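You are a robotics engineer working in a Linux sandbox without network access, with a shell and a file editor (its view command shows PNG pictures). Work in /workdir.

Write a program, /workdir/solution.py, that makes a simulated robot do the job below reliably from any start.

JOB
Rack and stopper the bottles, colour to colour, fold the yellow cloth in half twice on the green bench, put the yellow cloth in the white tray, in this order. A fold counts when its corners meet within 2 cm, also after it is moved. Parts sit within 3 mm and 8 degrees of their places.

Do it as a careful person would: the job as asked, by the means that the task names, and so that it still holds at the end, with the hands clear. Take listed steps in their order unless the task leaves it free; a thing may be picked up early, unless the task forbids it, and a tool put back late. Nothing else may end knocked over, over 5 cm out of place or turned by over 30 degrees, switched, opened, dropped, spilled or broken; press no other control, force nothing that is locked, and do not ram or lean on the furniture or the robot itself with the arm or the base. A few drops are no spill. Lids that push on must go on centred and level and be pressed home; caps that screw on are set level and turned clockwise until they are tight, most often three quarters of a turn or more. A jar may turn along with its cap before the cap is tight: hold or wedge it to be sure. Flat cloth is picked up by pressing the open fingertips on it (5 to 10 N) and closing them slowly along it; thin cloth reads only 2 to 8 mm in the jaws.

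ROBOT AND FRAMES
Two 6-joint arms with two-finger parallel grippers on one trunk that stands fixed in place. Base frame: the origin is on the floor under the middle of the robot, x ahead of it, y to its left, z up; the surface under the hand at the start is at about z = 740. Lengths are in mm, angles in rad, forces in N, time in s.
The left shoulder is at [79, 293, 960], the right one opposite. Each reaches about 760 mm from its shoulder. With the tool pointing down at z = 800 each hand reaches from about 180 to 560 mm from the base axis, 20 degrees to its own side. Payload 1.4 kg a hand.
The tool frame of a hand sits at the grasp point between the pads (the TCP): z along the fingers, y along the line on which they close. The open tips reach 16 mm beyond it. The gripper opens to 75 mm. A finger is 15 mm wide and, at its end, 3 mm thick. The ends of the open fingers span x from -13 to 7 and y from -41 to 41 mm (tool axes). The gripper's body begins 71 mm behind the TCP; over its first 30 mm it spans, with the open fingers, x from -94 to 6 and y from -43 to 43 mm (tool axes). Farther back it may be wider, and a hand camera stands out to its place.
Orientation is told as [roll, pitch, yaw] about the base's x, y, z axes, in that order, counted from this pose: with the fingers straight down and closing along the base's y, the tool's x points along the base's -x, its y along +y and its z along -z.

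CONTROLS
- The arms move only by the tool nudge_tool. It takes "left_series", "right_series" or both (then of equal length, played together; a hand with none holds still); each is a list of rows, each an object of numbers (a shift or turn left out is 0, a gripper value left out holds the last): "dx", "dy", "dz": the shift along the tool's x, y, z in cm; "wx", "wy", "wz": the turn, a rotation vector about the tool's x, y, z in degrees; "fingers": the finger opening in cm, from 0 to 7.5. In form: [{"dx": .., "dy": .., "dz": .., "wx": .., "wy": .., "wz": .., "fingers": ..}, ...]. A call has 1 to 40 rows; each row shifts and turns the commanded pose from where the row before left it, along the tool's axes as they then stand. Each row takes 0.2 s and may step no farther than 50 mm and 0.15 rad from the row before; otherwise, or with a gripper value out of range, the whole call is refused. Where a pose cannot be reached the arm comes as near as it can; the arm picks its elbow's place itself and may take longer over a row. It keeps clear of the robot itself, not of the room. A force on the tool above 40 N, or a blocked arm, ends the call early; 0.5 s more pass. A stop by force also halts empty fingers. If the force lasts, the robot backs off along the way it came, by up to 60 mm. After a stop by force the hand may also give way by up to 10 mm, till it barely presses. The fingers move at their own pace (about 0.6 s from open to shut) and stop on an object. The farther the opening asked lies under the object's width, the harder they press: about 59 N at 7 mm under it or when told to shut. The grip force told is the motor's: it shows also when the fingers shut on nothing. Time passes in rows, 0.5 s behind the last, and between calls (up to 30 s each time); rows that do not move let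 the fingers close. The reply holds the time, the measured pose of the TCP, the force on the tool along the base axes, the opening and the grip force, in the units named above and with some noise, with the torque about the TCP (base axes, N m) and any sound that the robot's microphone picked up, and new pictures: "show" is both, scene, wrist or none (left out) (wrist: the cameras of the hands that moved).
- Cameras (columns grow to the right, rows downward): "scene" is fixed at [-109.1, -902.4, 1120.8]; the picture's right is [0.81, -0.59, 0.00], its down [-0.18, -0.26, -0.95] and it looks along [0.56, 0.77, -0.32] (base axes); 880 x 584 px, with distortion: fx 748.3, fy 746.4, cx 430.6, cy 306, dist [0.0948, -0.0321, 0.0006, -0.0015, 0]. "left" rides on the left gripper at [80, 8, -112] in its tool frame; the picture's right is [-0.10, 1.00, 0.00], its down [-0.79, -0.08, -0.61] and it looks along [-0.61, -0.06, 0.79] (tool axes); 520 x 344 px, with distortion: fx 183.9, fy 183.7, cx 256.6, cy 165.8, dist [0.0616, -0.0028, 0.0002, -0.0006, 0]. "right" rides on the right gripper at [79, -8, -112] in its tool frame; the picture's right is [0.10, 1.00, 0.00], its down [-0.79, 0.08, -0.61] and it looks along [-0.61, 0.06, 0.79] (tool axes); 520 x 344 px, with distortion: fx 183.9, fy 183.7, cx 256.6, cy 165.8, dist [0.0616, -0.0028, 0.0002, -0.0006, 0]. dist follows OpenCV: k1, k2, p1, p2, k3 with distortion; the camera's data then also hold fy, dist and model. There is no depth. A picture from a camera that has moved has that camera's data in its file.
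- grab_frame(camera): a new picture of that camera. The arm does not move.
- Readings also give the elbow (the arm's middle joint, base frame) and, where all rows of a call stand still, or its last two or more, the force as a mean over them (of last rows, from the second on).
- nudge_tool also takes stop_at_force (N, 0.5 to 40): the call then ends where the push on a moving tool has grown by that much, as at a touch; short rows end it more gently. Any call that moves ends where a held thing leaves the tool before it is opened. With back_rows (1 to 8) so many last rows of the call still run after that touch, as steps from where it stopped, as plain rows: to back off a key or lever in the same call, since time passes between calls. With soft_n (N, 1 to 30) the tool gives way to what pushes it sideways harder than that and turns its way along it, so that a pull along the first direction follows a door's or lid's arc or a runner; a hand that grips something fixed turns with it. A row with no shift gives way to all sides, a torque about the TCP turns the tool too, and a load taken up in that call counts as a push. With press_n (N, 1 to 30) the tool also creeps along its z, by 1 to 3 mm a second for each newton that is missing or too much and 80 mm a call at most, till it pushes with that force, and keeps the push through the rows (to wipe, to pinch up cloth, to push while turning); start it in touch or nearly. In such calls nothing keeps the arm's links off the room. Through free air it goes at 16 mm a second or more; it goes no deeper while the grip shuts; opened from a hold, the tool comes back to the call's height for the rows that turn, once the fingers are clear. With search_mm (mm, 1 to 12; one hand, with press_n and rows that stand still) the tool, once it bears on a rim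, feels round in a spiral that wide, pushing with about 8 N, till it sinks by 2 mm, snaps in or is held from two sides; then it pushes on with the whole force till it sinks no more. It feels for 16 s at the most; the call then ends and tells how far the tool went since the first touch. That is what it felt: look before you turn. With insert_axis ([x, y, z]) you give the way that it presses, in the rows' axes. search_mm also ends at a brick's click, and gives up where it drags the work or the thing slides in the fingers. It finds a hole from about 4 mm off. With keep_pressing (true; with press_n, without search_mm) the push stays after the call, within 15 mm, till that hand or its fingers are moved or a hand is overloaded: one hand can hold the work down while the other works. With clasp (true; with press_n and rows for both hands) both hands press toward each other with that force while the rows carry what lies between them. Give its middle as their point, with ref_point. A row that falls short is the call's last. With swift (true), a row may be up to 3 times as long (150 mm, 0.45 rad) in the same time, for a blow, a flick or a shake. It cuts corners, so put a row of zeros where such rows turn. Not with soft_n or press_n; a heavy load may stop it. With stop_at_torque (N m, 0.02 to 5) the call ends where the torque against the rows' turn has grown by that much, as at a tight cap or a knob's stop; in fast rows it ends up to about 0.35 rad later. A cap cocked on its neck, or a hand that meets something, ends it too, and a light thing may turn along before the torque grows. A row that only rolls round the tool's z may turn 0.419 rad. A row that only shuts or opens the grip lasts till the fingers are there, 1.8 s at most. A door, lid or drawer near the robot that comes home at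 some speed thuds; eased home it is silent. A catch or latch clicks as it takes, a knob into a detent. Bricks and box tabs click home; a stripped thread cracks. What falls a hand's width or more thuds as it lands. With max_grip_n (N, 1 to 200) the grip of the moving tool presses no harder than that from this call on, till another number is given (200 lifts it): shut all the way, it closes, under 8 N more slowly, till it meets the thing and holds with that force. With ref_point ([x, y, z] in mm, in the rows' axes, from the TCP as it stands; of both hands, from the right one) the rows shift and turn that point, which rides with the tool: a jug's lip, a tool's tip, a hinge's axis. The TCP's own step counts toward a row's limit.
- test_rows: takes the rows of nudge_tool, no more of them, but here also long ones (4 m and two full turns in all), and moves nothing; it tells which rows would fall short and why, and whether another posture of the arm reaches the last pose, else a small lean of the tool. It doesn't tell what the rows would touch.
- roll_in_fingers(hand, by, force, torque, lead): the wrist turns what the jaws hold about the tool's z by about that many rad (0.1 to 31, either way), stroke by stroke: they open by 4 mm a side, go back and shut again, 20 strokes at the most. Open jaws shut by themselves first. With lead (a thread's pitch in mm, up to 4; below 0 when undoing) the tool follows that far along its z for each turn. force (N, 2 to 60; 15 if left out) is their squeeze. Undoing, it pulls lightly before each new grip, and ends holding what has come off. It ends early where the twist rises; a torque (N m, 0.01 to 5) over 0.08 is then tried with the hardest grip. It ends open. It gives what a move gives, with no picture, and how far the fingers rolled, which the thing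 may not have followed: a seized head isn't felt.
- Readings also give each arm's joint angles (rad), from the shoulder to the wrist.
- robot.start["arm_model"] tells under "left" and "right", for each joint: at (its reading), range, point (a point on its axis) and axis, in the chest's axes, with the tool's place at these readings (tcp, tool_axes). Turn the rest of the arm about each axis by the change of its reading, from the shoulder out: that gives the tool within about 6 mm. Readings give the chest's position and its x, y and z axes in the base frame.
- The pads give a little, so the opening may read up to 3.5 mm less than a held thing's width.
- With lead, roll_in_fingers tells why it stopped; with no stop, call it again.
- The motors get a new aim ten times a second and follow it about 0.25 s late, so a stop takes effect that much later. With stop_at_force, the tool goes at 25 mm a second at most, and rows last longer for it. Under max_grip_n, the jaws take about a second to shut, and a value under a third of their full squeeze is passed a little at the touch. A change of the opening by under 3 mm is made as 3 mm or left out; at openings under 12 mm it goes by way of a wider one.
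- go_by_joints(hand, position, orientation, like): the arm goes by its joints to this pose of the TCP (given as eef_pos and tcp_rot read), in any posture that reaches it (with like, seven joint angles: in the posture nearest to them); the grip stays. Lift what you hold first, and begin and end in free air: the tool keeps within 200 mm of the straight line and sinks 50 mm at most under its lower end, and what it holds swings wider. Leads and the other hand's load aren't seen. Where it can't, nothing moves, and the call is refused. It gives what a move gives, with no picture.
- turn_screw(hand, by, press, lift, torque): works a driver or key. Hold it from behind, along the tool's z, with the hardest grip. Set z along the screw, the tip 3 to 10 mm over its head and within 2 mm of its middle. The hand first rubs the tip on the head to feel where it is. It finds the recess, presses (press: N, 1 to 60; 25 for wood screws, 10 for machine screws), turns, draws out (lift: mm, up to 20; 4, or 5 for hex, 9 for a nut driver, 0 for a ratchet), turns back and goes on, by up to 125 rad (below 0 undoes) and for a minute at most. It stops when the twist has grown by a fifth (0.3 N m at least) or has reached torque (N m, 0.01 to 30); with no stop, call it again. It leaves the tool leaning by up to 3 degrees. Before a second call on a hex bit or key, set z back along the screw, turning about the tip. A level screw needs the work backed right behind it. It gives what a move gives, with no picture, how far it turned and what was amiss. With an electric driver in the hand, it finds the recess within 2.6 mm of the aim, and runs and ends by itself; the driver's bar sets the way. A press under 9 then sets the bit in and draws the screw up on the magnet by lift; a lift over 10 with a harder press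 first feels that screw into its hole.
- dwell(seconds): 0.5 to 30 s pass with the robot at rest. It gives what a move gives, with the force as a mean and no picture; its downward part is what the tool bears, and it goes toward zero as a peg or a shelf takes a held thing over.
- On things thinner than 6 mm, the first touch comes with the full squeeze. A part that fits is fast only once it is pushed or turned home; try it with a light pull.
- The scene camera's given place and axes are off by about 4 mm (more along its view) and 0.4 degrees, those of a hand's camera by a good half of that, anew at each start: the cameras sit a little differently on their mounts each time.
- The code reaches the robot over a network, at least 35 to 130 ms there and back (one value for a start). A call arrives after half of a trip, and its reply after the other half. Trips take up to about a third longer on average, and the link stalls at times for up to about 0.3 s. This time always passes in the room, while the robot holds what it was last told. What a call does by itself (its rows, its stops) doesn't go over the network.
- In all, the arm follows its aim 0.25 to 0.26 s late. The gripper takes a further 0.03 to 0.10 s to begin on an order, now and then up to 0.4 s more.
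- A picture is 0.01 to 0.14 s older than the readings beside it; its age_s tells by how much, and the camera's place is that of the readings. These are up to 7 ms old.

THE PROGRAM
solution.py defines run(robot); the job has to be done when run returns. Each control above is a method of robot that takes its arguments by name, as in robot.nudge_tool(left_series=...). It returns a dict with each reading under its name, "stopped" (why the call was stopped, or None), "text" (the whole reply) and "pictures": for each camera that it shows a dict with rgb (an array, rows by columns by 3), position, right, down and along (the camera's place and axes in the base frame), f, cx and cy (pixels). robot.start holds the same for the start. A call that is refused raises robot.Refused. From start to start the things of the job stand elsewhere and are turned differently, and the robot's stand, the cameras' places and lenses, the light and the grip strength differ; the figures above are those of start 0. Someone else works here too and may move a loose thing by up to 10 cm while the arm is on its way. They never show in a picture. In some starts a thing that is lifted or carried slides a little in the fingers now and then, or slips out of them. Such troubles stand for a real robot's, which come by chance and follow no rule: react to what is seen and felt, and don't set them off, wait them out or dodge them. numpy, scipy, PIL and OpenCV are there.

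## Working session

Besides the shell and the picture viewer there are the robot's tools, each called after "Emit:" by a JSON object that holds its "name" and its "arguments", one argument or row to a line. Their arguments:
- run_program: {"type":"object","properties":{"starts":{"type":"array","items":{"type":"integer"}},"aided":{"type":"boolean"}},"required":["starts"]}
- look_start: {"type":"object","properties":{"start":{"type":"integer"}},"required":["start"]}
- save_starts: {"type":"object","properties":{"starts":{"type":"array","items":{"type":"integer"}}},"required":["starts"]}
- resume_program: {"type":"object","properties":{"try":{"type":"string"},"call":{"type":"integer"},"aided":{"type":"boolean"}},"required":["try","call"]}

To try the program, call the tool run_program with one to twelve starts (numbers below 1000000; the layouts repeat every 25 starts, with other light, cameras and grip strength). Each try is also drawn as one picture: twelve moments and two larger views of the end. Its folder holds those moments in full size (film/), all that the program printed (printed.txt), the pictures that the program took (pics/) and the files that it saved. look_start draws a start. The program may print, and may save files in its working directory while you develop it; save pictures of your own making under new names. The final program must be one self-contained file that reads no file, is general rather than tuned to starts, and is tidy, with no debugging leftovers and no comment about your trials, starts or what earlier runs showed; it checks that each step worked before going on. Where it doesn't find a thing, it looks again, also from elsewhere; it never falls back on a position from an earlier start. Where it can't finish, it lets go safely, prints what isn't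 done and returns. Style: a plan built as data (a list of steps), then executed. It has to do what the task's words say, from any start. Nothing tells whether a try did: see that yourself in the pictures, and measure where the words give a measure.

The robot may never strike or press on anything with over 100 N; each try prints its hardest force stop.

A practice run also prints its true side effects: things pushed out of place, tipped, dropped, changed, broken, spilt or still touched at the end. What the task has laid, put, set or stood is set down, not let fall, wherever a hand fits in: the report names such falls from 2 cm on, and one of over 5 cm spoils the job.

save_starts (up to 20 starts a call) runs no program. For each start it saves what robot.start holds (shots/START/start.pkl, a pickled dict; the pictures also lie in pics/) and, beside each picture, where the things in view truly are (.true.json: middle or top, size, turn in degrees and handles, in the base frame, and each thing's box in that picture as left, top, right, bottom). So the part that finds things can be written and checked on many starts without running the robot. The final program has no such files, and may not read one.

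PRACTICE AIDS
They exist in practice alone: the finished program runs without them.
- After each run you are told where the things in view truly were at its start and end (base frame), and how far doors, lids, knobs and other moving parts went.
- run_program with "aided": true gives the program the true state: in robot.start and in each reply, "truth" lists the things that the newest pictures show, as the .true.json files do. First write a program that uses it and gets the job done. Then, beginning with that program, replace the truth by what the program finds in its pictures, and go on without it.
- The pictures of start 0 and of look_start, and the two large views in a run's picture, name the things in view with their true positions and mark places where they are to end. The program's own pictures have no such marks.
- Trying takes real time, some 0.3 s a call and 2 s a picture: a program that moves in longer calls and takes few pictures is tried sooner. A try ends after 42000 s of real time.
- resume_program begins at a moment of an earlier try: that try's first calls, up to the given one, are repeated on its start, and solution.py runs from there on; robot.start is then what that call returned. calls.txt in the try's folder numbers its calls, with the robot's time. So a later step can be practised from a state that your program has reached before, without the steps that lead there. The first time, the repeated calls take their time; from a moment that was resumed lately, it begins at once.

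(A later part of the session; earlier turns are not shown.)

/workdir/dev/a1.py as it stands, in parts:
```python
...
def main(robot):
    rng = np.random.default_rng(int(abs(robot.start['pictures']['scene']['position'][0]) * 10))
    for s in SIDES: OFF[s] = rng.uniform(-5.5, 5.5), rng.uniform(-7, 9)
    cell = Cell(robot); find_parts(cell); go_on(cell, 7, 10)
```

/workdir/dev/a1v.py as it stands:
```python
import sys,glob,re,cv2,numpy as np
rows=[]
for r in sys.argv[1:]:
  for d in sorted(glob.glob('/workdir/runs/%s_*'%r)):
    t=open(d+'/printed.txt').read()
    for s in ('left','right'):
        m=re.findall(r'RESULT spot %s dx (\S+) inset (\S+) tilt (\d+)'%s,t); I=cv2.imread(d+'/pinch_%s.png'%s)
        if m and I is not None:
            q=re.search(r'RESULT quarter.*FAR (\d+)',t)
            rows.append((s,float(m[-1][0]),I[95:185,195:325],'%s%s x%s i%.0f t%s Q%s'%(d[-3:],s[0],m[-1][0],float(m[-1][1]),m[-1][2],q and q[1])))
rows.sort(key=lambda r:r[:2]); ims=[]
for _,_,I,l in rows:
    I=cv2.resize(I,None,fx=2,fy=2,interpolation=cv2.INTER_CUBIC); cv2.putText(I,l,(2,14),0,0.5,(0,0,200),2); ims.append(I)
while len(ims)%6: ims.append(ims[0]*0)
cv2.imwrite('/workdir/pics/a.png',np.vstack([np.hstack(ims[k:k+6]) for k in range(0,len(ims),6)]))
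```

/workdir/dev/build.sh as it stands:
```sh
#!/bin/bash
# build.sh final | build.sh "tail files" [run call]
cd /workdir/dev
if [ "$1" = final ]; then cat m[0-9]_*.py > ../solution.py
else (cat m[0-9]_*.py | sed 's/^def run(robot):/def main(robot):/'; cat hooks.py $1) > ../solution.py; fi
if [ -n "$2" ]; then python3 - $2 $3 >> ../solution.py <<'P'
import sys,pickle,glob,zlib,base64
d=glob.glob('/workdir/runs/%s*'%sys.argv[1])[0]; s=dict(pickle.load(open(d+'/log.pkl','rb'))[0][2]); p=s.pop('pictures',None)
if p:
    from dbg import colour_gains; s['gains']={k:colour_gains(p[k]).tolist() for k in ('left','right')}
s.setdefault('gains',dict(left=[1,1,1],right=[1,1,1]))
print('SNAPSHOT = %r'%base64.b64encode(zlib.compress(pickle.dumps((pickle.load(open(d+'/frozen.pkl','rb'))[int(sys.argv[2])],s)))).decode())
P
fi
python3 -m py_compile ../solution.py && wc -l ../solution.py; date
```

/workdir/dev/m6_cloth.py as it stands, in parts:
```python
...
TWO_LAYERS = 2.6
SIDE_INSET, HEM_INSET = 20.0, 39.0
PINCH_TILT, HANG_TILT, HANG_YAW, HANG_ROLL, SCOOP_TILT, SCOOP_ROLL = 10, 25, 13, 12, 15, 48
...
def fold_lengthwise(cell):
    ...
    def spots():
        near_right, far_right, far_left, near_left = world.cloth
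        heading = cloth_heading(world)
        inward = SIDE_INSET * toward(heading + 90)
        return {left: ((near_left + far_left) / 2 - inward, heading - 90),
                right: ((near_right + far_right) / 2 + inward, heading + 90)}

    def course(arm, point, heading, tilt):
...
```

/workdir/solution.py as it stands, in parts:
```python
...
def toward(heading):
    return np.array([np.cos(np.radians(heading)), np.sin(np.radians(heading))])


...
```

```bash
cd /workdir/runs; for d in 144_* ; do echo -n "${d: -3} "; grep -m1 -A0 "shut_on_cloth.*fold_lengthwise\|grip<shut_on_cloth" $d/printed.txt | sed 's/.*fold_lengthwise[^ ]* //' | cut -c1-150 | tr '\n' ' '; grep -m1 "RESULT drawn" $d/printed.txt; done; sed -n 285,292p 137_start16/calls.txt | cut -c1-260
```

```text
400 #36 72s grip<shut_on_cloth:1701<shut_on_cloth:2073 L[511.2 -10.4 758.3] t26 w2.0 F[-5.  2.  7.] R[ 517.1 -308.6  757.5] t10 w2.2 F[-1. -0.  9.]  RESULT drawn [[19, -4], [-16, 1], [-19, 1], [17, 2]]
401 #48 92s grip<shut_on_cloth:1701<shut_on_cloth:2073 L[514.  141.8 759. ] t10 w2.4 F[-0.  0.  9.] R[ 511.2 -161.   758.2] t10 w2.0 F[ 2.  1. 10.]  RESULT drawn [[15, -3], [-20, -2], [-20, 2], [14, 1]]
402 #48 90s grip<shut_on_cloth:1701<shut_on_cloth:2073 L[513.3  80.8 758.2] t10 w3.0 F[-4.  2.  9.] R[ 519.4 -198.1  758.6] t10 w1.9 F[1. 1. 8.]  RESULT drawn [[18, -4], [-15, 0], [-16, 1], [17, 1]]
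403 #32 64s grip<shut_on_cloth:1701<shut_on_cloth:2073 L[508.3  40.9 759.3] t15 w2.3 F[-3.  1.  8.] R[ 514.9 -246.7  758.2] t10 w2.3 F[ 0.  0. 10.]  RESULT drawn [[17, 2], [-15, 5], [-34, 6], [29, 7]]
404 #48 86s grip<shut_on_cloth:1701<shut_on_cloth:2073 L[516.1  80.8 758. ] t10 w1.9 F[-2.  1.  7.] R[ 515.2 -199.1  758.6] t10 w1.9 F[-1.  0.  9.]  RESULT drawn [[14, -1], [-20, -4], [-15, -1], [20, 2]]
405 #48 93s grip<shut_on_cloth:1701<shut_on_cloth:2073 L[513.1 192.9 758.8] t10 w2.8 F[-2.  0.  9.] R[ 513.1 -101.5  759. ] t10 w2.1 F[-1.  1.  9.]  RESULT drawn [[15, -2], [-19, -2], [-15, -1], [16, 2]]
406 #36 70s grip<shut_on_cloth:1701<shut_on_cloth:2073 L[512.6 141.3 758. ] t10 w2.2 F[ 2. -0.  9.] R[ 517.3 -159.1  758.6] t10 w2.2 F[-1. -0.  8.]  RESULT drawn [[18, -3], [-16, 1], [-21, 4], [15, 1]]
407 #42 81s grip<shut_on_cloth:1701<shut_on_cloth:2073 L[516.2 179.6 758.5] t10 w2.5 F[-3. -0.  7.] R[ 511.8 -105.6  759. ] t10 w0.0 F[-0. -0.  4.]  RESULT drawn [[15, -4], [-20, -4], [-11, -2], [14, 2]]
408 #48 92s grip<shut_on_cloth:1701<shut_on_cloth:2073 L[512.1  34.4 759.2] t10 w2.4 F[ 5. -2.  6.] R[ 514.9 -253.5  758.2] t10 w2.4 F[ 0. -1.  9.]  RESULT drawn [[14, -2], [-20, -1], [-16, -1], [18, 3]]
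409 #36 72s grip<shut_on_cloth:1701<shut_on_cloth:2073 L[514.  139.9 758.4] t10 w2.3 F[-1. -0.  9.] R[ 511.7 -151.8  758.8] t10 w2.0 F[-2. -1.  9.]  RESULT drawn [[15, -2], [-20, -1], [-16, -1], [18, 4]]
410 #48 88s grip<shut_on_cloth:1701<shut_on_cloth:2073 L[517.9  84.6 758.6] t10 w2.7 F[-1.  1.  7.] R[ 514.4 -202.1  759.2] t10 w2.4 F[ 2.  1. 10.]  RESULT drawn [[17, -2], [-18, -2], [-13, -1], [21, 4]]
411 #40 72s grip<shut_on_cloth:1701<shut_on_cloth:2073 L[511.4  83.1 758.5] t10 w2.0 F[-5.  2.  7.] R[ 513.8 -202.9  758. ] t10 w2.0 F[ 1.  1. 10.]  RESULT drawn [[17, -3], [-18, -1], [-18, 1], [18, 2]]
285 475.6 s nudge_tool
286 477.0 s nudge_tool
287 477.9 s nudge_tool
288 479.2 s nudge_tool
289 485.4 s nudge_tool
290 486.9 s nudge_tool
291 488.1 s nudge_tool
292 490.9 s nudge_tool
```

```bash
cd /workdir/runs; grep -n "^#2[6-9] \|^#3[0-4] \|TROUBLE\|RESULT spot\|RESULT drawn" 144_start403/printed.txt | cut -c1-230 | head -20; echo; grep -n "^#4[4-9] " 144_start401/printed.txt | cut -c1-230; sed -n '/^class Cell/,/^# ---/p' /workdir/dev/m4_motion.py | head -130
```

```text
42:#26 51s look_both<press_on:1675<press_on:2094 L[510.3  41.6 788.9] t15 w42.2 F[-6.  2.  1.] R[ 515.7 -247.4  788.7] t10 w42.2 F[-4. -0.  1.] 
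45:#27 53s move_both<press_on:1679<press_on:2094 L[508.1  42.5 765. ] t15 w42.2 F[ 4. -2.  0.] R[ 515.1 -246.8  764.2] t10 w42.2 F[ 1. -1.  2.] 
46:#28 54s move_both<press_on:1680<press_on:2094 L[508.1  42.4 760. ] t15 w41.8 F[-2.  2.  3.] R[ 514.8 -246.8  758.8] t10 w42.2 F[ 0. -0.  3.] 
48:#29 56s push<press_on:1681<press_on:2094 L[507.3  42.5 758.8] t15 w41.8 F[-3.  2.  8.] R[ 514.1 -246.1  757.9] t10 w42.2 F[-1. -0.  9.] 
49:#30 56s look_both<press_on:1684<press_on:2094 L[507.3  42.7 758.7] t15 w41.8 F[-2. -0.  8.] R[ 514.1 -246.2  758. ] t10 w42.2 F[ 0. -0.  9.] 
52:#31 58s push<press_on:1689<press_on:2094 L[507.4  42.1 759.3] t15 w41.8 F[ 0. -1.  9.] R[ 514.3 -246.9  758.3] t10 w42.2 F[ 0.  0. 10.] 
53:RESULT spot left dx -6.8 inset 15.3 tilt 15
54:RESULT spot right dx 0.8 inset 28.2 tilt 10
55:#32 64s grip<shut_on_cloth:1701<shut_on_cloth:2073 L[508.3  40.9 759.3] t15 w2.3 F[-3.  1.  8.] R[ 514.9 -246.7  758.2] t10 w2.3 F[ 0.  0. 10.] 
58:#33 65s shut_on_cloth<fold_lengthwise:1742<attempt:1906 L[508.3  40.9 759.3] t15 w1.9 F[-3.  1.  9.] R[ 514.9 -246.7  758.2] t10 w2.3 F[-1. -1. 10.] 
59:RESULT drawn [[17, 2], [-15, 5], [-34, 6], [29, 7]]
60:#34 66s push<fold_lengthwise:1743<attempt:1906 L[509.2  40.2 760.5] t16 w1.9 F[-2.  2.  5.] R[ 515.2 -247.   758.8] t10 w2.3 F[-1.  0.  5.] 

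69:#44 82s move_both<press_on:1680<press_on:2094 L[516.3 142.3 760.2] t10 w42.2 F[0. 1. 3.] 
70:#45 84s push<press_on:1681<press_on:2094 L[515.7 143.2 759.1] t10 w42.2 F[-4.  2. 10.] 
71:#46 84s look_both<press_on:1684<press_on:2094 L[515.9 142.3 759.4] t10 w42.2 F[ 0. -0.  8.] 
73:#47 86s push<press_on:1689<press_on:2094 L[516.1 142.4 759.3] t10 w42.2 F[ 0. -0.  9.] R[ 513.2 -160.6  758.4] t10 w41.8 F[ 1.  1. 10.] 
76:#48 92s grip<shut_on_cloth:1701<shut_on_cloth:2073 L[514.  141.8 759. ] t10 w2.4 F[-0.  0.  9.] R[ 511.2 -161.   758.2] t10 w2.0 F[ 2.  1. 10.] 
79:#49 93s shut_on_cloth<fold_lengthwise:1742<attempt:1906 L[514.  141.9 759. ] t10 w2.4 F[-0.  1.  9.] R[ 511.2 -161.   758.2] t10 w2.0 F[ 2.  2. 10.] 
class Cell:
    """The robot with its two arms and what it knows of the bench."""

    def __init__(self, robot):
        self.robot = robot
        self.arms = {side: Arm(side, robot.start) for side in SIDES}
        self.left, self.right = self.arms["left"], self.arms["right"]
        self.world = World(self.arms, robot.start["pictures"])
        self.reply = robot.start

    def send(self, rows, **options):
        """Play the rows of each arm to their end."""
        try:
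            self.reply = self.robot.nudge_tool(**{arm.side + "_series": series for arm, series in rows.items()},
                                               **options)
        except self.robot.Refused as refusal:
            for arm in rows:
                arm.command = arm.accepted
            raise Trouble(f"a move was refused ({refusal})") from refusal
        for arm in self.arms.values():
            arm.take(self.reply)
        astray = any(np.linalg.norm(gap(arm.read, arm.command)[:3]) > 60 + 3 * arm.push for arm in rows)
        failure = self.reply["stopped"] or (astray or "out of reach" in self.reply["text"]) and "a move fell short"
        for arm in rows:
            if failure:
                arm.command, arm.lead, arm.adrift = arm.read, np.zeros(6), True
                arm.push = arm.push_wanted = 0.0
            arm.accepted = arm.command
        if failure:
            raise Trouble(failure)

    def glide(self, paths, fingers=None, free=True, **options):
        """Lead the tools along paths of equal length, one pose to a row."""
        plans = {arm: arm.plan(path) for arm, path in paths.items()}
        starts = {arm: arm.q for arm in paths}
        count = len(next(iter(paths.values())))
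        for first in range(0, count, 40):
            rows = {}
            for arm, (postures, leads) in plans.items():
                rows[arm] = arm.rows_to(postures[first:first + 40], leads[first:first + 40])
                arm.lead = leads[first + len(rows[arm]) - 1]
                if fingers is not None:
                    rows[arm][0]["fingers"] = fingers / 10
            self.send(rows, **options)
        for arm, (postures, _) in plans.items():
            if free:
                arm.learn(postures[-1] - (postures[-4] if count > 3 else starts[arm]))

    def move_both(self, goals, step=30.0, rows=None, **options):
        rows = rows or max(len(line(arm.pose, goal, step)) for arm, goal in goals.items())
        self.glide({arm: line(arm.pose, goal, rows=rows) for arm, goal in goals.items()}, **options)

    def park(self, *arms):
        """Lift these hands and take them to their own sides, out of the way."""
        for arm in arms:
            self.rise(arm, BENCH + 170)
        self.move_both({arm: pose([arm.base[0] + 250, 1.05 * arm.base[1], BENCH + 200], aim(15, 0)) for arm in arms},
                       step=40, fingers=75)

    def move(self, arm, *goals, step=30.0, **options):
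        path = [arm.pose]
        for goal in goals:
            path += line(path[-1], goal, step)
        self.glide({arm: path[1:]}, **options)

    def land(self, arm, goal, step):
        """Come down on a pose by the same way every time, so that the joints trail alike; returns the upward force."""
        aside = 5 * np.cross(UP, unit((goal[:3, 3] - arm.base) * [1, 1, 0]))
        self.move(arm, shifted(goal, UP * 18 + aside), shifted(goal, UP * 10.8), goal, step=step, free=False)
        force = arm.force[2]
        self.steady(arm)
        return force

    def steady(self, arm):
        """Take the strain off the joints, so that they do not creep on."""
        arm.lead = arm.lag.mean(0)
        self.send({arm: arm.rows_to([arm.q], [arm.lead])})

    def grip(self, arms, opening, rows=2, **options):
        self.send({arm: [{"fingers": opening / 10}] + [{}] * rows for arm in arms}, **options)

    def look(self, arm, kinds=("ring", "bottle", "stopper")):
        return self.look_both([arm], kinds)[0]

    def look_both(self, arms, kinds):
        self.send({arm: [{}] for arm in arms}, show="wrist")
        return [self.world.observe(arm, self.reply["pictures"][arm.side], kinds) for arm in arms]

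    def push(self, arms, force):
        """Press down with this force from where the tools are."""
        for arm in arms:
            arm.push_wanted = force
        count = 3 + int(max(abs(force - arm.push) for arm in arms) / 4)
        self.send({arm: arm.rows_to([arm.q] * count, [arm.lead] * count) for arm in arms})

    def trace(self, stations, step=10.0, **options):
        """Lead the tools at an even pace through stations, each a pose for every arm."""
        paths = {arm: [arm.pose] for arm in stations[0]}
        for station in stations:
            ways = {arm: gap(paths[arm][-1], goal) for arm, goal in station.items()}
            length = max(max(np.linalg.norm(way[:3]), 200 * np.linalg.norm(way[3:])) for way in ways.values())
            shares = np.linspace(0, 1, max(2, int(np.ceil(length / step))) + 1)[1:]
            for arm, way in ways.items():
                paths[arm] += [shifted(paths[arm][-1], share * way[:3], share * way[3:]) for share in shares]
        self.glide({arm: path[1:] for arm, path in paths.items()}, **options)

    def rise(self, arm, height, **options):
        """Go up to this height of the tool, if it is lower; at full reach, draw back on the way."""
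        goal = shifted(arm.pose, UP * (height - arm.pose[2, 3]))
        if arm.pose[2, 3] < height - 3:
            outward = unit((goal[:3, 3] - arm.base) * [1, 1, 0])
            for _ in range(8):
                if arm.room(goal) < 10:
                    goal = shifted(goal, -5 * outward, 0.06 * np.cross(outward, UP))
            self.move(arm, goal, **options)
```

```bash
cd /workdir/dev; cp m6_cloth.py old/m6_137.py; python3 - <<'P'
p='m6_cloth.py'; s=open(p).read()
s=s.replace("SIDE_INSET, HEM_INSET = 20.0, 39.0","SIDE_INSET, HEM_INSET = 18.0, 41.0")
s=s.replace("""        inward = SIDE_INSET * toward(heading + 90)
        return {left: ((near_left + far_left) / 2 - inward, heading - 90),
                right: ((near_right + far_right) / 2 + inward, heading + 90)}
""","""        inward, ahead = SIDE_INSET * toward(heading + 90), 1.5 * toward(heading)
        return {left: ((near_left + far_left) / 2 - inward + ahead, heading - 90),
                right: ((near_right + far_right) / 2 + inward + ahead, heading + 90)}
""")
open(p,'w').write(s)
P
diff old/m6_137.py m6_cloth.py
sed 's/OFF\[s\] = .*/OFF[s] = 0, 0/; s/go_on(cell, 7, 10)/go_on(cell, 7)/' a1.py > a2.py; tail -4 a2.py; ./build.sh a2.py
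```

```text
8c8
< SIDE_INSET, HEM_INSET = 20.0, 39.0
---
> SIDE_INSET, HEM_INSET = 18.0, 41.0
191,193c191,193
<         inward = SIDE_INSET * toward(heading + 90)
<         return {left: ((near_left + far_left) / 2 - inward, heading - 90),
<                 right: ((near_right + far_right) / 2 + inward, heading + 90)}
---
>         inward, ahead = SIDE_INSET * toward(heading + 90), 1.5 * toward(heading)
>         return {left: ((near_left + far_left) / 2 - inward + ahead, heading - 90),
>                 right: ((near_right + far_right) / 2 + inward + ahead, heading + 90)}
def main(robot):
    rng = np.random.default_rng(int(abs(robot.start['pictures']['scene']['position'][0]) * 10))
    for s in SIDES: OFF[s] = 0, 0
    cell = Cell(robot); find_parts(cell); go_on(cell, 7)
2110 ../solution.py
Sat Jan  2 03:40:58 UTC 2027
```

Emit:
{"name": "run_program", "arguments": {
  "starts": [412,413,414,415,416,417,418,419,420,421,422,423],
  "aided": true
}}

```text
start 412: the program ran to its end; ended at 202 s after 101 calls; force stops 0; side effects: none; picture: runs/145_start412/film.png
truly, at the start (base frame, mm): bottle rack middle [440.0, 260.0, 753.0], turned -90.0 degrees; red density bottle middle [644.0, 195.0, 783.0], turned -89.0 degrees; red stopper middle [573.0, 266.0, 765.0], turned -89.0 degrees; blue density bottle middle [642.0, 339.0, 783.0], turned -89.0 degrees; blue stopper middle [574.0, 194.0, 765.0], turned -89.0 degrees; black density bottle middle [643.0, 267.0, 783.0], turned -89.0 degrees; black stopper middle [572.0, 338.0, 765.0], turned -89.0 degrees; yellow cloth middle [514.0, -60.0, 741.0], its own corners [[367.0, -226.0, 741.0], [664.0, -229.0, 742.0], [662.0, 110.0, 741.0], [364.0, 106.0, 746.0]], 100% lying open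; green bench top [520.0, -60.0, 740.0], turned -90.0 degrees; cloth tray top [510.0, -390.0, 744.0], turned -90.0 degrees
truly, at the end (base frame, mm): bottle rack middle [440.0, 260.0, 753.0], turned -90.0 degrees; red density bottle middle [644.0, 195.0, 783.0], turned -89.0 degrees; red stopper middle [573.0, 266.0, 765.0], turned -89.0 degrees; blue density bottle middle [642.0, 339.0, 783.0], turned -89.0 degrees; blue stopper middle [574.0, 194.0, 765.0], turned -89.0 degrees; black density bottle middle [643.0, 267.0, 783.0], turned -89.0 degrees; yellow cloth middle [513.0, -397.0, 748.0], its own corners [[589.0, -324.0, 746.0], [591.0, -326.0, 745.0], [591.0, -321.0, 749.0], [587.0, -320.0, 746.0]], 26% lying open; green bench top [520.0, -60.0, 740.0], turned -90.0 degrees; cloth tray top [510.0, -390.0, 744.0], turned -90.0 degrees; white tray middle [510.0, -390.0, 752.0], turned -90.0 degrees

start 413: the program ran to its end; ended at 232 s after 125 calls; force stops 0; side effects: none; picture: runs/145_start413/film.png
truly, at the start (base frame, mm): bottle rack middle [440.0, 260.0, 753.0], turned -90.0 degrees; red density bottle middle [637.0, 188.0, 783.0], turned -92.0 degrees; red stopper middle [570.0, 263.0, 765.0], turned -92.0 degrees; blue density bottle middle [643.0, 332.0, 783.0], turned -92.0 degrees; blue stopper middle [567.0, 191.0, 765.0], turned -92.0 degrees; black density bottle middle [640.0, 260.0, 783.0], turned -92.0 degrees; black stopper middle [573.0, 335.0, 765.0], turned -92.0 degrees; yellow cloth middle [514.0, -60.0, 741.0], its own corners [[367.0, -226.0, 741.0], [664.0, -229.0, 742.0], [662.0, 110.0, 741.0], [364.0, 106.0, 746.0]], 100% lying open; green bench top [520.0, -60.0, 740.0], turned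 -90.0 degrees; cloth tray top [510.0, -390.0, 744.0], turned -90.0 degrees
truly, at the end (base frame, mm): bottle rack middle [440.0, 260.0, 753.0], turned -90.0 degrees; red density bottle middle [637.0, 188.0, 783.0], turned -92.0 degrees; red stopper middle [570.0, 263.0, 765.0], turned -92.0 degrees; blue stopper middle [567.0, 191.0, 765.0], turned -92.0 degrees; black density bottle middle [640.0, 260.0, 783.0], turned -92.0 degrees; black stopper middle [573.0, 335.0, 765.0], turned -92.0 degrees; yellow cloth middle [509.0, -396.0, 748.0], its own corners [[581.0, -318.0, 746.0], [585.0, -319.0, 745.0], [582.0, -317.0, 749.0], [580.0, -317.0, 748.0]], 26% lying open; green bench top [520.0, -60.0, 740.0], turned -90.0 degrees; cloth tray top [510.0, -390.0, 744.0], turned -90.0 degrees; white tray middle [510.0, -390.0, 752.0], turned -90.0 degrees

start 414: the program ran to its end; ended at 220 s after 117 calls; force stops 0; side effects: none; picture: runs/145_start414/film.png
truly, at the start (base frame, mm): bottle rack middle [440.0, 160.0, 753.0], turned -90.0 degrees; red density bottle middle [626.0, 81.0, 783.0], turned -91.0 degrees; red stopper middle [557.0, 154.0, 765.0], turned -91.0 degrees; blue density bottle middle [627.0, 225.0, 783.0], turned -91.0 degrees; blue stopper middle [556.0, 82.0, 765.0], turned -91.0 degrees; black density bottle middle [627.0, 153.0, 783.0], turned -91.0 degrees; black stopper middle [557.0, 226.0, 765.0], turned -91.0 degrees; yellow cloth middle [514.0, -160.0, 741.0], its own corners [[367.0, -326.0, 741.0], [664.0, -329.0, 742.0], [662.0, 10.0, 741.0], [364.0, 6.0, 746.0]], 100% lying open; green bench top [520.0, -160.0, 740.0], turned -90.0 degrees; cloth tray top [510.0, -490.0, 744.0], turned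 -90.0 degrees
truly, at the end (base frame, mm): bottle rack middle [440.0, 160.0, 753.0], turned -90.0 degrees; red density bottle middle [626.0, 81.0, 783.0], turned -91.0 degrees; red stopper middle [557.0, 154.0, 765.0], turned -91.0 degrees; blue density bottle middle [627.0, 225.0, 783.0], turned -91.0 degrees; blue stopper middle [556.0, 82.0, 765.0], turned -91.0 degrees; black density bottle middle [627.0, 153.0, 783.0], turned -91.0 degrees; black stopper middle [557.0, 226.0, 765.0], turned -91.0 degrees; yellow cloth middle [529.0, -500.0, 750.0], its own corners [[620.0, -441.0, 746.0], [623.0, -443.0, 745.0], [607.0, -435.0, 748.0], [562.0, -417.0, 748.0]], 26% lying open; green bench top [520.0, -160.0, 740.0], turned -90.0 degrees; cloth tray top [510.0, -490.0, 744.0], turned -90.0 degrees; white tray middle [510.0, -490.0, 752.0], turned -90.0 degrees

start 415: the program ran to its end; ended at 238 s after 129 calls; force stops 0; side effects: none; picture: runs/145_start415/film.png
truly, at the start (base frame, mm): bottle rack middle [436.0, 166.0, 753.0], turned -90.0 degrees; red density bottle middle [628.0, 80.0, 783.0], turned -88.0 degrees; red stopper middle [556.0, 150.0, 765.0], turned -88.0 degrees; blue density bottle middle [623.0, 224.0, 783.0], turned -88.0 degrees; blue stopper middle [558.0, 78.0, 765.0], turned -88.0 degrees; black density bottle middle [626.0, 152.0, 783.0], turned -88.0 degrees; black stopper middle [553.0, 222.0, 765.0], turned -88.0 degrees; yellow cloth middle [514.0, -160.0, 741.0], its own corners [[367.0, -326.0, 741.0], [664.0, -329.0, 742.0], [662.0, 10.0, 741.0], [364.0, 6.0, 746.0]], 100% lying open; green bench top [520.0, -160.0, 740.0], turned -90.0 degrees; cloth tray top [510.0, -490.0,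 744.0], turned -90.0 degrees
truly, at the end (base frame, mm): bottle rack middle [436.0, 166.0, 753.0], turned -90.0 degrees; red density bottle middle [628.0, 80.0, 783.0], turned -88.0 degrees; red stopper middle [556.0, 150.0, 765.0], turned -88.0 degrees; blue density bottle middle [623.0, 224.0, 783.0], turned -88.0 degrees; blue stopper middle [558.0, 78.0, 765.0], turned -88.0 degrees; black density bottle middle [626.0, 152.0, 783.0], turned -88.0 degrees; black stopper middle [553.0, 222.0, 765.0], turned -88.0 degrees; yellow cloth middle [529.0, -502.0, 748.0], its own corners [[614.0, -437.0, 746.0], [617.0, -440.0, 745.0], [613.0, -435.0, 749.0], [611.0, -433.0, 747.0]], 27% lying open; green bench top [520.0, -160.0, 740.0], turned -90.0 degrees; cloth tray top [510.0, -490.0, 744.0], turned -90.0 degrees; white tray middle [510.0, -490.0, 752.0], turned -90.0 degrees
truly, parts that move: chest of test sheets this monday drawer slides from 0 (shut) to 260 (open) mm: 0 at the start, 0 to 0 on the way, 0 at the end

start 416: the program ran to its end; ended at 230 s after 121 calls; force stops 0; side effects: none; picture: runs/145_start416/film.png
truly, at the start (base frame, mm): bottle rack middle [440.0, 260.0, 753.0], turned -90.0 degrees; red density bottle middle [628.0, 177.0, 783.0], turned -91.0 degrees; red stopper middle [559.0, 249.0, 765.0], turned -91.0 degrees; blue density bottle middle [630.0, 320.0, 783.0], turned -91.0 degrees; blue stopper middle [558.0, 177.0, 765.0], turned -91.0 degrees; black density bottle middle [629.0, 249.0, 783.0], turned -91.0 degrees; black stopper middle [560.0, 321.0, 765.0], turned -91.0 degrees; yellow cloth middle [514.0, -60.0, 741.0], its own corners [[367.0, -226.0, 741.0], [664.0, -229.0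, 742.0], [662.0, 110.0, 741.0], [364.0, 106.0, 746.0]], 100% lying open; green bench top [520.0, -60.0, 740.0], turned -90.0 degrees; cloth tray top [510.0, -390.0, 744.0], turned -90.0 degrees
truly, at the end (base frame, mm): bottle rack middle [440.0, 260.0, 753.0], turned -90.0 degrees; red density bottle middle [628.0, 177.0, 783.0], turned -91.0 degrees; red stopper middle [559.0, 249.0, 765.0], turned -91.0 degrees; blue density bottle middle [630.0, 320.0, 783.0], turned -91.0 degrees; blue stopper middle [558.0, 177.0, 765.0], turned -91.0 degrees; black density bottle middle [629.0, 249.0, 783.0], turned -91.0 degrees; black stopper middle [560.0, 321.0, 765.0], turned -91.0 degrees; yellow cloth middle [512.0, -396.0, 748.0], its own corners [[589.0, -323.0, 747.0], [592.0, -326.0, 745.0], [590.0, -322.0, 749.0], [586.0, -321.0, 747.0]], 26% lying open; green bench top [520.0, -60.0, 740.0], turned -90.0 degrees; cloth tray top [510.0, -390.0, 744.0], turned -90.0 degrees; white tray middle [510.0, -390.0, 752.0], turned -90.0 degrees
truly, parts that move: chest of test sheets this monday drawer slides from 0 (shut) to 260 (open) mm: 0 at the start, 0 to 0 on the way, 0 at the end

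start 417: the program ran to its end; ended at 230 s after 117 calls; force stops 0; side effects: none; picture: runs/145_start417/film.png
truly, at the start (base frame, mm): bottle rack middle [440.0, 260.0, 753.0], turned -90.0 degrees; red density bottle middle [639.0, 195.0, 783.0], turned -92.0 degrees; red stopper middle [572.0, 270.0, 765.0], turned -92.0 degrees; blue density bottle middle [644.0, 339.0, 783.0], turned -92.0 degrees; blue stopper middle [569.0, 198.0, 765.0], turned -92.0 degrees; black density bottle middle [642.0, 267.0, 783.0], turned -92.0 degrees; black stopper middle [574.0, 342.0, 765.0], turned -92.0 degrees; yellow cloth middle [514.0, -60.0, 741.0], its own corners [[367.0, -226.0, 741.0], [664.0, -229.0, 742.0], [662.0, 110.0, 741.0], [364.0, 106.0, 746.0]], 100% lying open; green bench top [520.0, -60.0, 740.0], turned -90.0 degrees; cloth tray top [510.0, -390.0, 744.0], turned -90.0 degrees; bottle tray middle [612.0, 268.0, 748.0], turned -92.0 degrees
truly, at the end (base frame, mm): bottle rack middle [440.0, 260.0, 753.0], turned -90.0 degrees; red density bottle middle [639.0, 195.0, 783.0], turned -92.0 degrees; red stopper middle [572.0, 270.0, 765.0], turned -92.0 degrees; blue density bottle middle [644.0, 339.0, 783.0], turned -92.0 degrees; blue stopper middle [569.0, 198.0, 765.0], turned -92.0 degrees; black density bottle middle [642.0, 267.0, 783.0], turned -92.0 degrees; black stopper middle [574.0, 342.0, 765.0], turned -92.0 degrees; yellow cloth middle [507.0, -392.0, 748.0], its own corners [[570.0, -311.0, 746.0], [580.0, -316.0, 745.0], [582.0, -312.0, 749.0], [577.0, -311.0, 748.0]], 27% lying open; green bench top [520.0, -60.0, 740.0], turned -90.0 degrees; cloth tray top [510.0, -390.0, 744.0], turned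 -90.0 degrees; white tray middle [510.0, -390.0, 752.0], turned -90.0 degrees
truly, parts that move: chest of test sheets this monday drawer slides from 0 (shut) to 260 (open) mm: 0 at the start, 0 to 0 on the way, 0 at the end; chest of test sheets this tuesday drawer slides from 0 (shut) to 260 (open) mm: 0 at the start, 0 to 0 on the way, 0 at the end

start 418: the program ran to its end; ended at 199 s after 103 calls; force stops 0; side effects: none; picture: runs/145_start418/film.png
truly, at the start (base frame, mm): bottle rack middle [440.0, 260.0, 753.0], turned -90.0 degrees; red density bottle middle [637.0, 190.0, 783.0], turned -90.0 degrees; red stopper middle [567.0, 262.0, 765.0], turned -90.0 degrees; blue density bottle middle [637.0, 334.0, 783.0], turned -90.0 degrees; blue stopper middle [567.0, 190.0, 765.0], turned -90.0 degrees; black density bottle middle [637.0, 262.0, 783.0], turned -90.0 degrees; black stopper middle [567.0, 334.0, 765.0], turned -90.0 degrees; yellow cloth middle [514.0, -60.0, 741.0], its own corners [[367.0, -226.0, 741.0], [664.0, -229.0, 742.0], [662.0, 110.0, 741.0], [364.0, 106.0, 746.0]], 100% lying open; green bench top [520.0, -60.0, 740.0], turned -90.0 degrees; cloth tray top [510.0, -390.0, 744.0], turned -90.0 degrees; bottle tray middle [607.0, 262.0, 748.0], turned -90.0 degrees; white tray middle [510.0, -390.0, 752.0], turned -90.0 degrees
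truly, at the end (base frame, mm): bottle rack middle [440.0, 260.0, 753.0], turned -90.0 degrees; red density bottle middle [637.0, 190.0, 783.0], turned -90.0 degrees; red stopper middle [567.0, 262.0, 765.0], turned -90.0 degrees; blue density bottle middle [637.0, 334.0, 783.0], turned -90.0 degrees; blue stopper middle [567.0, 190.0, 765.0], turned -90.0 degrees; black density bottle middle [637.0, 262.0, 783.0], turned -90.0 degrees; black stopper middle [567.0, 334.0, 765.0], turned -90.0 degrees; yellow cloth middle [508.0, -396.0, 748.0], its own corners [[585.0, -323.0, 747.0], [589.0, -325.0, 745.0], [581.0, -318.0, 749.0], [579.0, -318.0, 747.0]], 27% lying open; green bench top [520.0, -60.0, 740.0], turned -90.0 degrees; cloth tray top [510.0, -390.0, 744.0], turned -90.0 degrees; white tray middle [510.0, -390.0, 752.0], turned -90.0 degrees
truly, parts that move: chest of test sheets this monday drawer slides from 0 (shut) to 260 (open) mm: 0 at the start, 0 to 0 on the way, 0 at the end; chest of test sheets this tuesday drawer slides from 0 (shut) to 260 (open) mm: 0 at the start, 0 to 0 on the way, 0 at the end

start 419: the program ran to its end; ended at 204 s after 105 calls; force stops 0; side effects: none; picture: runs/145_start419/film.png
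truly, at the start (base frame, mm): bottle rack middle [440.0, 360.0, 753.0], turned -90.0 degrees; red density bottle middle [633.0, 286.0, 783.0], turned -87.0 degrees; red stopper middle [559.0, 355.0, 765.0], turned -87.0 degrees; blue density bottle middle [626.0, 430.0, 783.0], turned -87.0 degrees; blue stopper middle [563.0, 283.0, 765.0], turned -87.0 degrees; black density bottle middle [629.0, 358.0, 783.0], turned -87.0 degrees; black stopper middle [556.0, 427.0, 765.0], turned -87.0 degrees; yellow cloth middle [514.0, 40.0, 741.0], its own corners [[367.0, -126.0, 741.0], [664.0, -129.0, 742.0], [662.0, 210.0, 741.0], [364.0, 206.0, 746.0]], 100% lying open; green bench top [520.0, 40.0, 740.0], turned -90.0 degrees; cloth tray top [510.0, -290.0, 744.0], turned -90.0 degrees; bottle tray middle [599.0, 357.0, 748.0], turned -87.0 degrees; white tray middle [510.0, -290.0, 752.0], turned -90.0 degrees
truly, at the end (base frame, mm): bottle rack middle [440.0, 360.0, 753.0], turned -90.0 degrees; red density bottle middle [633.0, 286.0, 783.0], turned -87.0 degrees; red stopper middle [559.0, 355.0, 765.0], turned -87.0 degrees; blue density bottle middle [626.0, 430.0, 783.0], turned -87.0 degrees; blue stopper middle [563.0, 283.0, 765.0], turned -87.0 degrees; black density bottle middle [629.0, 358.0, 783.0], turned -87.0 degrees; black stopper middle [556.0, 427.0, 765.0], turned -87.0 degrees; yellow cloth middle [512.0, -302.0, 747.0], its own corners [[586.0, -224.0, 746.0], [590.0, -227.0, 745.0], [587.0, -226.0, 749.0], [582.0, -222.0, 747.0]], 26% lying open; green bench top [520.0, 40.0, 740.0], turned -90.0 degrees; cloth tray top [510.0, -290.0, 744.0], turned -90.0 degrees; white tray middle [510.0, -290.0, 752.0], turned -90.0 degrees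; bottle tray middle [599.0, 357.0, 748.0], turned -87.0 degrees
truly, parts that move: chest of test sheets this monday drawer slides from 0 (shut) to 260 (open) mm: 0 at the start, 0 to 0 on the way, 0 at the end

start 420: the program ran to its end; ended at 223 s after 111 calls; force stops 0; side effects: none; picture: runs/145_start420/film.png
truly, at the start (base frame, mm): bottle rack middle [440.0, 260.0, 753.0], turned -90.0 degrees; red density bottle middle [641.0, 178.0, 783.0], turned -88.0 degrees; red stopper middle [568.0, 247.0, 765.0], turned -88.0 degrees; blue density bottle middle [634.0, 322.0, 783.0], turned -88.0 degrees; blue stopper middle [571.0, 175.0, 765.0], turned -88.0 degrees; black density bottle middle [638.0, 250.0, 783.0], turned -88.0 degrees; black stopper middle [565.0, 319.0, 765.0], turned -88.0 degrees; yellow cloth middle [514.0, -60.0, 741.0], its own corners [[367.0, -226.0, 741.0], [664.0, -229.0, 742.0], [662.0, 110.0, 741.0], [364.0, 106.0, 746.0]], 100% lying open; green bench top [520.0, -60.0, 740.0], turned -90.0 degrees; cloth tray top [510.0, -390.0, 744.0], turned -90.0 degrees
truly, at the end (base frame, mm): bottle rack middle [440.0, 260.0, 753.0], turned -90.0 degrees; red density bottle middle [641.0, 178.0, 783.0], turned -88.0 degrees; red stopper middle [568.0, 247.0, 765.0], turned -88.0 degrees; blue density bottle middle [634.0, 322.0, 783.0], turned -88.0 degrees; blue stopper middle [571.0, 175.0, 765.0], turned -88.0 degrees; black density bottle middle [638.0, 250.0, 783.0], turned -88.0 degrees; black stopper middle [565.0, 319.0, 765.0], turned -88.0 degrees; yellow cloth middle [511.0, -395.0, 748.0], its own corners [[581.0, -316.0, 746.0], [585.0, -317.0, 745.0], [582.0, -314.0,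 749.0], [580.0, -315.0, 747.0]], 26% lying open; green bench top [520.0, -60.0, 740.0], turned -90.0 degrees; cloth tray top [510.0, -390.0, 744.0], turned -90.0 degrees; white tray middle [510.0, -390.0, 752.0], turned -90.0 degrees

start 421: the program ran to its end; ended at 208 s after 105 calls; force stops 0; side effects: none; picture: runs/145_start421/film.png
truly, at the start (base frame, mm): bottle rack middle [440.0, 260.0, 753.0], turned -90.0 degrees; red density bottle middle [633.0, 180.0, 783.0], turned -94.0 degrees; red stopper middle [568.0, 257.0, 765.0], turned -94.0 degrees; blue density bottle middle [644.0, 324.0, 783.0], turned -94.0 degrees; blue stopper middle [563.0, 186.0, 765.0], turned -94.0 degrees; black density bottle middle [638.0, 252.0, 783.0], turned -94.0 degrees; black stopper middle [574.0, 329.0, 765.0], turned -94.0 degrees; yellow cloth middle [514.0, -60.0, 741.0], its own corners [[367.0, -226.0, 741.0], [664.0, -229.0, 742.0], [662.0, 110.0, 741.0], [364.0, 106.0, 746.0]], 100% lying open; green bench top [520.0, -60.0, 740.0], turned -90.0 degrees; cloth tray top [510.0, -390.0, 744.0], turned -90.0 degrees
truly, at the end (base frame, mm): bottle rack middle [440.0, 260.0, 753.0], turned -90.0 degrees; red density bottle middle [633.0, 180.0, 783.0], turned -94.0 degrees; red stopper middle [568.0, 257.0, 765.0], turned -94.0 degrees; blue density bottle middle [644.0, 324.0, 783.0], turned -94.0 degrees; blue stopper middle [563.0, 186.0, 765.0], turned -94.0 degrees; black density bottle middle [638.0, 252.0, 783.0], turned -94.0 degrees; black stopper middle [574.0, 329.0, 765.0], turned -94.0 degrees; yellow cloth middle [513.0, -396.0, 748.0], its own corners [[587.0, -321.0, 746.0], [591.0, -323.0, 745.0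], [587.0, -318.0, 749.0], [586.0, -318.0, 747.0]], 26% lying open; green bench top [520.0, -60.0, 740.0], turned -90.0 degrees; cloth tray top [510.0, -390.0, 744.0], turned -90.0 degrees; white tray middle [510.0, -390.0, 752.0], turned -90.0 degrees

start 422: the program ran to its end; ended at 193 s after 99 calls; force stops 0; side effects: none; picture: runs/145_start422/film.png
truly, at the start (base frame, mm): bottle rack middle [440.0, 210.0, 753.0], turned -90.0 degrees; red density bottle middle [620.0, 138.0, 783.0], turned -90.0 degrees; red stopper middle [550.0, 210.0, 765.0], turned -90.0 degrees; blue density bottle middle [620.0, 282.0, 783.0], turned -90.0 degrees; blue stopper middle [550.0, 138.0, 765.0], turned -90.0 degrees; black density bottle middle [620.0, 210.0, 783.0], turned -90.0 degrees; black stopper middle [550.0, 282.0, 765.0], turned -90.0 degrees; yellow cloth middle [514.0, -110.0, 741.0], its own corners [[367.0, -276.0, 741.0], [664.0, -279.0, 742.0], [662.0, 60.0, 741.0], [364.0, 56.0, 746.0]], 100% lying open; green bench top [520.0, -110.0, 740.0], turned -90.0 degrees; cloth tray top [510.0, -440.0, 744.0], turned -90.0 degrees; bottle tray middle [590.0, 210.0, 748.0], turned -90.0 degrees; white tray middle [510.0, -440.0, 752.0], turned -90.0 degrees
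truly, at the end (base frame, mm): bottle rack middle [440.0, 210.0, 753.0], turned -90.0 degrees; red density bottle middle [620.0, 138.0, 783.0], turned -90.0 degrees; red stopper middle [550.0, 210.0, 765.0], turned -90.0 degrees; blue density bottle middle [620.0, 282.0, 783.0], turned -90.0 degrees; blue stopper middle [550.0, 138.0, 765.0], turned -90.0 degrees; black density bottle middle [620.0, 210.0, 783.0], turned -90.0 degrees; black stopper middle [550.0, 282.0, 765.0], turned -90.0 degrees; yellow cloth middle [506.0, -441.0, 748.0], its own corners [[579.0, -364.0, 746.0], [583.0, -366.0, 745.0], [579.0, -362.0, 749.0], [578.0, -362.0, 748.0]], 26% lying open; green bench top [520.0, -110.0, 740.0], turned -90.0 degrees; cloth tray top [510.0, -440.0, 744.0], turned -90.0 degrees; white tray middle [510.0, -440.0, 752.0], turned -90.0 degrees

start 423: the program ran to its end; ended at 214 s after 105 calls; force stops 0; side effects: none; picture: runs/145_start423/film.png
truly, at the start (base frame, mm): bottle rack middle [440.0, 310.0, 753.0], turned -90.0 degrees; red density bottle middle [633.0, 227.0, 783.0], turned -87.0 degrees; red stopper middle [559.0, 295.0, 765.0], turned -87.0 degrees; blue density bottle middle [624.0, 371.0, 783.0], turned -87.0 degrees; blue stopper middle [563.0, 223.0, 765.0], turned -87.0 degrees; black density bottle middle [629.0, 299.0, 783.0], turned -87.0 degrees; black stopper middle [554.0, 367.0, 765.0], turned -87.0 degrees; yellow cloth middle [514.0, -10.0, 741.0], its own corners [[367.0, -176.0, 741.0], [664.0, -179.0, 742.0], [662.0, 160.0, 741.0], [364.0, 156.0, 746.0]], 100% lying open; green bench top [520.0, -10.0, 740.0], turned -90.0 degrees; cloth tray top [510.0, -340.0, 744.0], turned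 -90.0 degrees; white tray middle [510.0, -340.0, 752.0], turned -90.0 degrees
truly, at the end (base frame, mm): bottle rack middle [440.0, 310.0, 753.0], turned -90.0 degrees; red density bottle middle [633.0, 227.0, 783.0], turned -87.0 degrees; red stopper middle [559.0, 295.0, 765.0], turned -87.0 degrees; blue density bottle middle [624.0, 371.0, 783.0], turned -87.0 degrees; blue stopper middle [563.0, 223.0, 765.0], turned -87.0 degrees; black density bottle middle [629.0, 299.0, 783.0], turned -87.0 degrees; black stopper middle [554.0, 367.0, 765.0], turned -87.0 degrees; yellow cloth middle [516.0, -347.0, 748.0], its own corners [[594.0, -276.0, 746.0], [598.0, -279.0, 745.0], [596.0, -276.0, 749.0], [592.0, -274.0, 747.0]], 26% lying open; green bench top [520.0, -10.0, 740.0], turned -90.0 degrees; cloth tray top [510.0, -340.0, 744.0], turned -90.0 degrees; white tray middle [510.0, -340.0, 752.0], turned -90.0 degrees; density bottle leaflet middle [779.0, -108.0, 873.0], turned -89.0 degrees
```

```bash
cd /workdir/dev; ./c.sh 145 | cut -c1-210; python3 a1v.py 145; grep "RESULT spot\|RESULT drawn\|RESULT pinch" ../runs/145_start414/printed.txt | cut -c1-220
```

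```text
145/412 |  | f1 R4,-2 L3,-1 | in38,4 | s3.4 | Q 11 [-2,-6],[-1,-9],[3,1] h-23 | E 7 [2,-4],[4,-6],[4,-1]
145/413 |  | f1 R5,-3 L3,0 | in39,0 | s3.0 | Q 12 [-1,-6],[2,-10],[1,1] h-22 | E 6 [1,-1],[5,-2],[2,0]
145/414 |  | f1 R4,-3 L4,0 | in39,1 | s3.8 | Q 84 [72,-35],[75,-38],[53,-21] h-17 | E 66 [58,-24],[61,-26],[45,-18]
145/415 |  | f1 R5,-3 L2,0 | in40,4 | s3.5 | Q 13 [0,-8],[3,-12],[1,1] h-21 | E 9 [3,-4],[6,-7],[2,-2]
145/416 |  | f1 R4,-3 L2,0 | in39,1 | s3.4 | Q 17 [0,-7],[2,-15],[3,1] h-21 | E 8 [3,-2],[6,-5],[4,-1]
145/417 |  | f1 R5,-2 L2,1 | in40,-0 | s5.9 | Q 14 [-8,-1],[1,-12],[2,-2] h-18 | E 12 [-7,0],[3,-5],[5,-1]
145/418 |  | f1 R5,-3 L2,0 | in40,3 | s3.2 | Q 18 [4,-11],[7,-16],[2,-2] h-19 | E 12 [6,-5],[10,-7],[2,0]
145/419 |  | f1 R4,-3 L3,-1 | in38,2 | s6.0 | Q 11 [1,-4],[4,-10],[2,0] h-23 | E 10 [4,-2],[8,-5],[5,-4]
145/420 |  | f1 R5,-5 L4,-1 | in38,2 | s3.7 | Q 12 [-1,-7],[2,-10],[1,1] h-21 | E 6 [1,-1],[5,-2],[2,1]
145/421 |  | f1 R5,-3 L3,-1 | in38,2 | s3.4 | Q 13 [-1,-6],[3,-12],[1,0] h-17 | E 8 [1,-3],[5,-5],[1,0]
145/422 |  | f1 R4,-3 L3,-2 | in39,5 | s6.0 | Q 10 [-1,-6],[2,-10],[0,-1] h-20 | E 7 [1,-2],[5,-4],[1,0]
145/423 |  | f1 R5,-2 L3,0 | in38,0 | s3.4 | Q 11 [-1,-6],[3,-10],[1,0] h-21 | E 8 [2,-2],[6,-5],[4,-2]
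RESULT spot left dx -0.4 inset 18.2 tilt 25
RESULT spot right dx -0.9 inset 17.3 tilt 10
RESULT drawn [[17, -4], [-18, -2], [-15, -1], [20, 2]]
```

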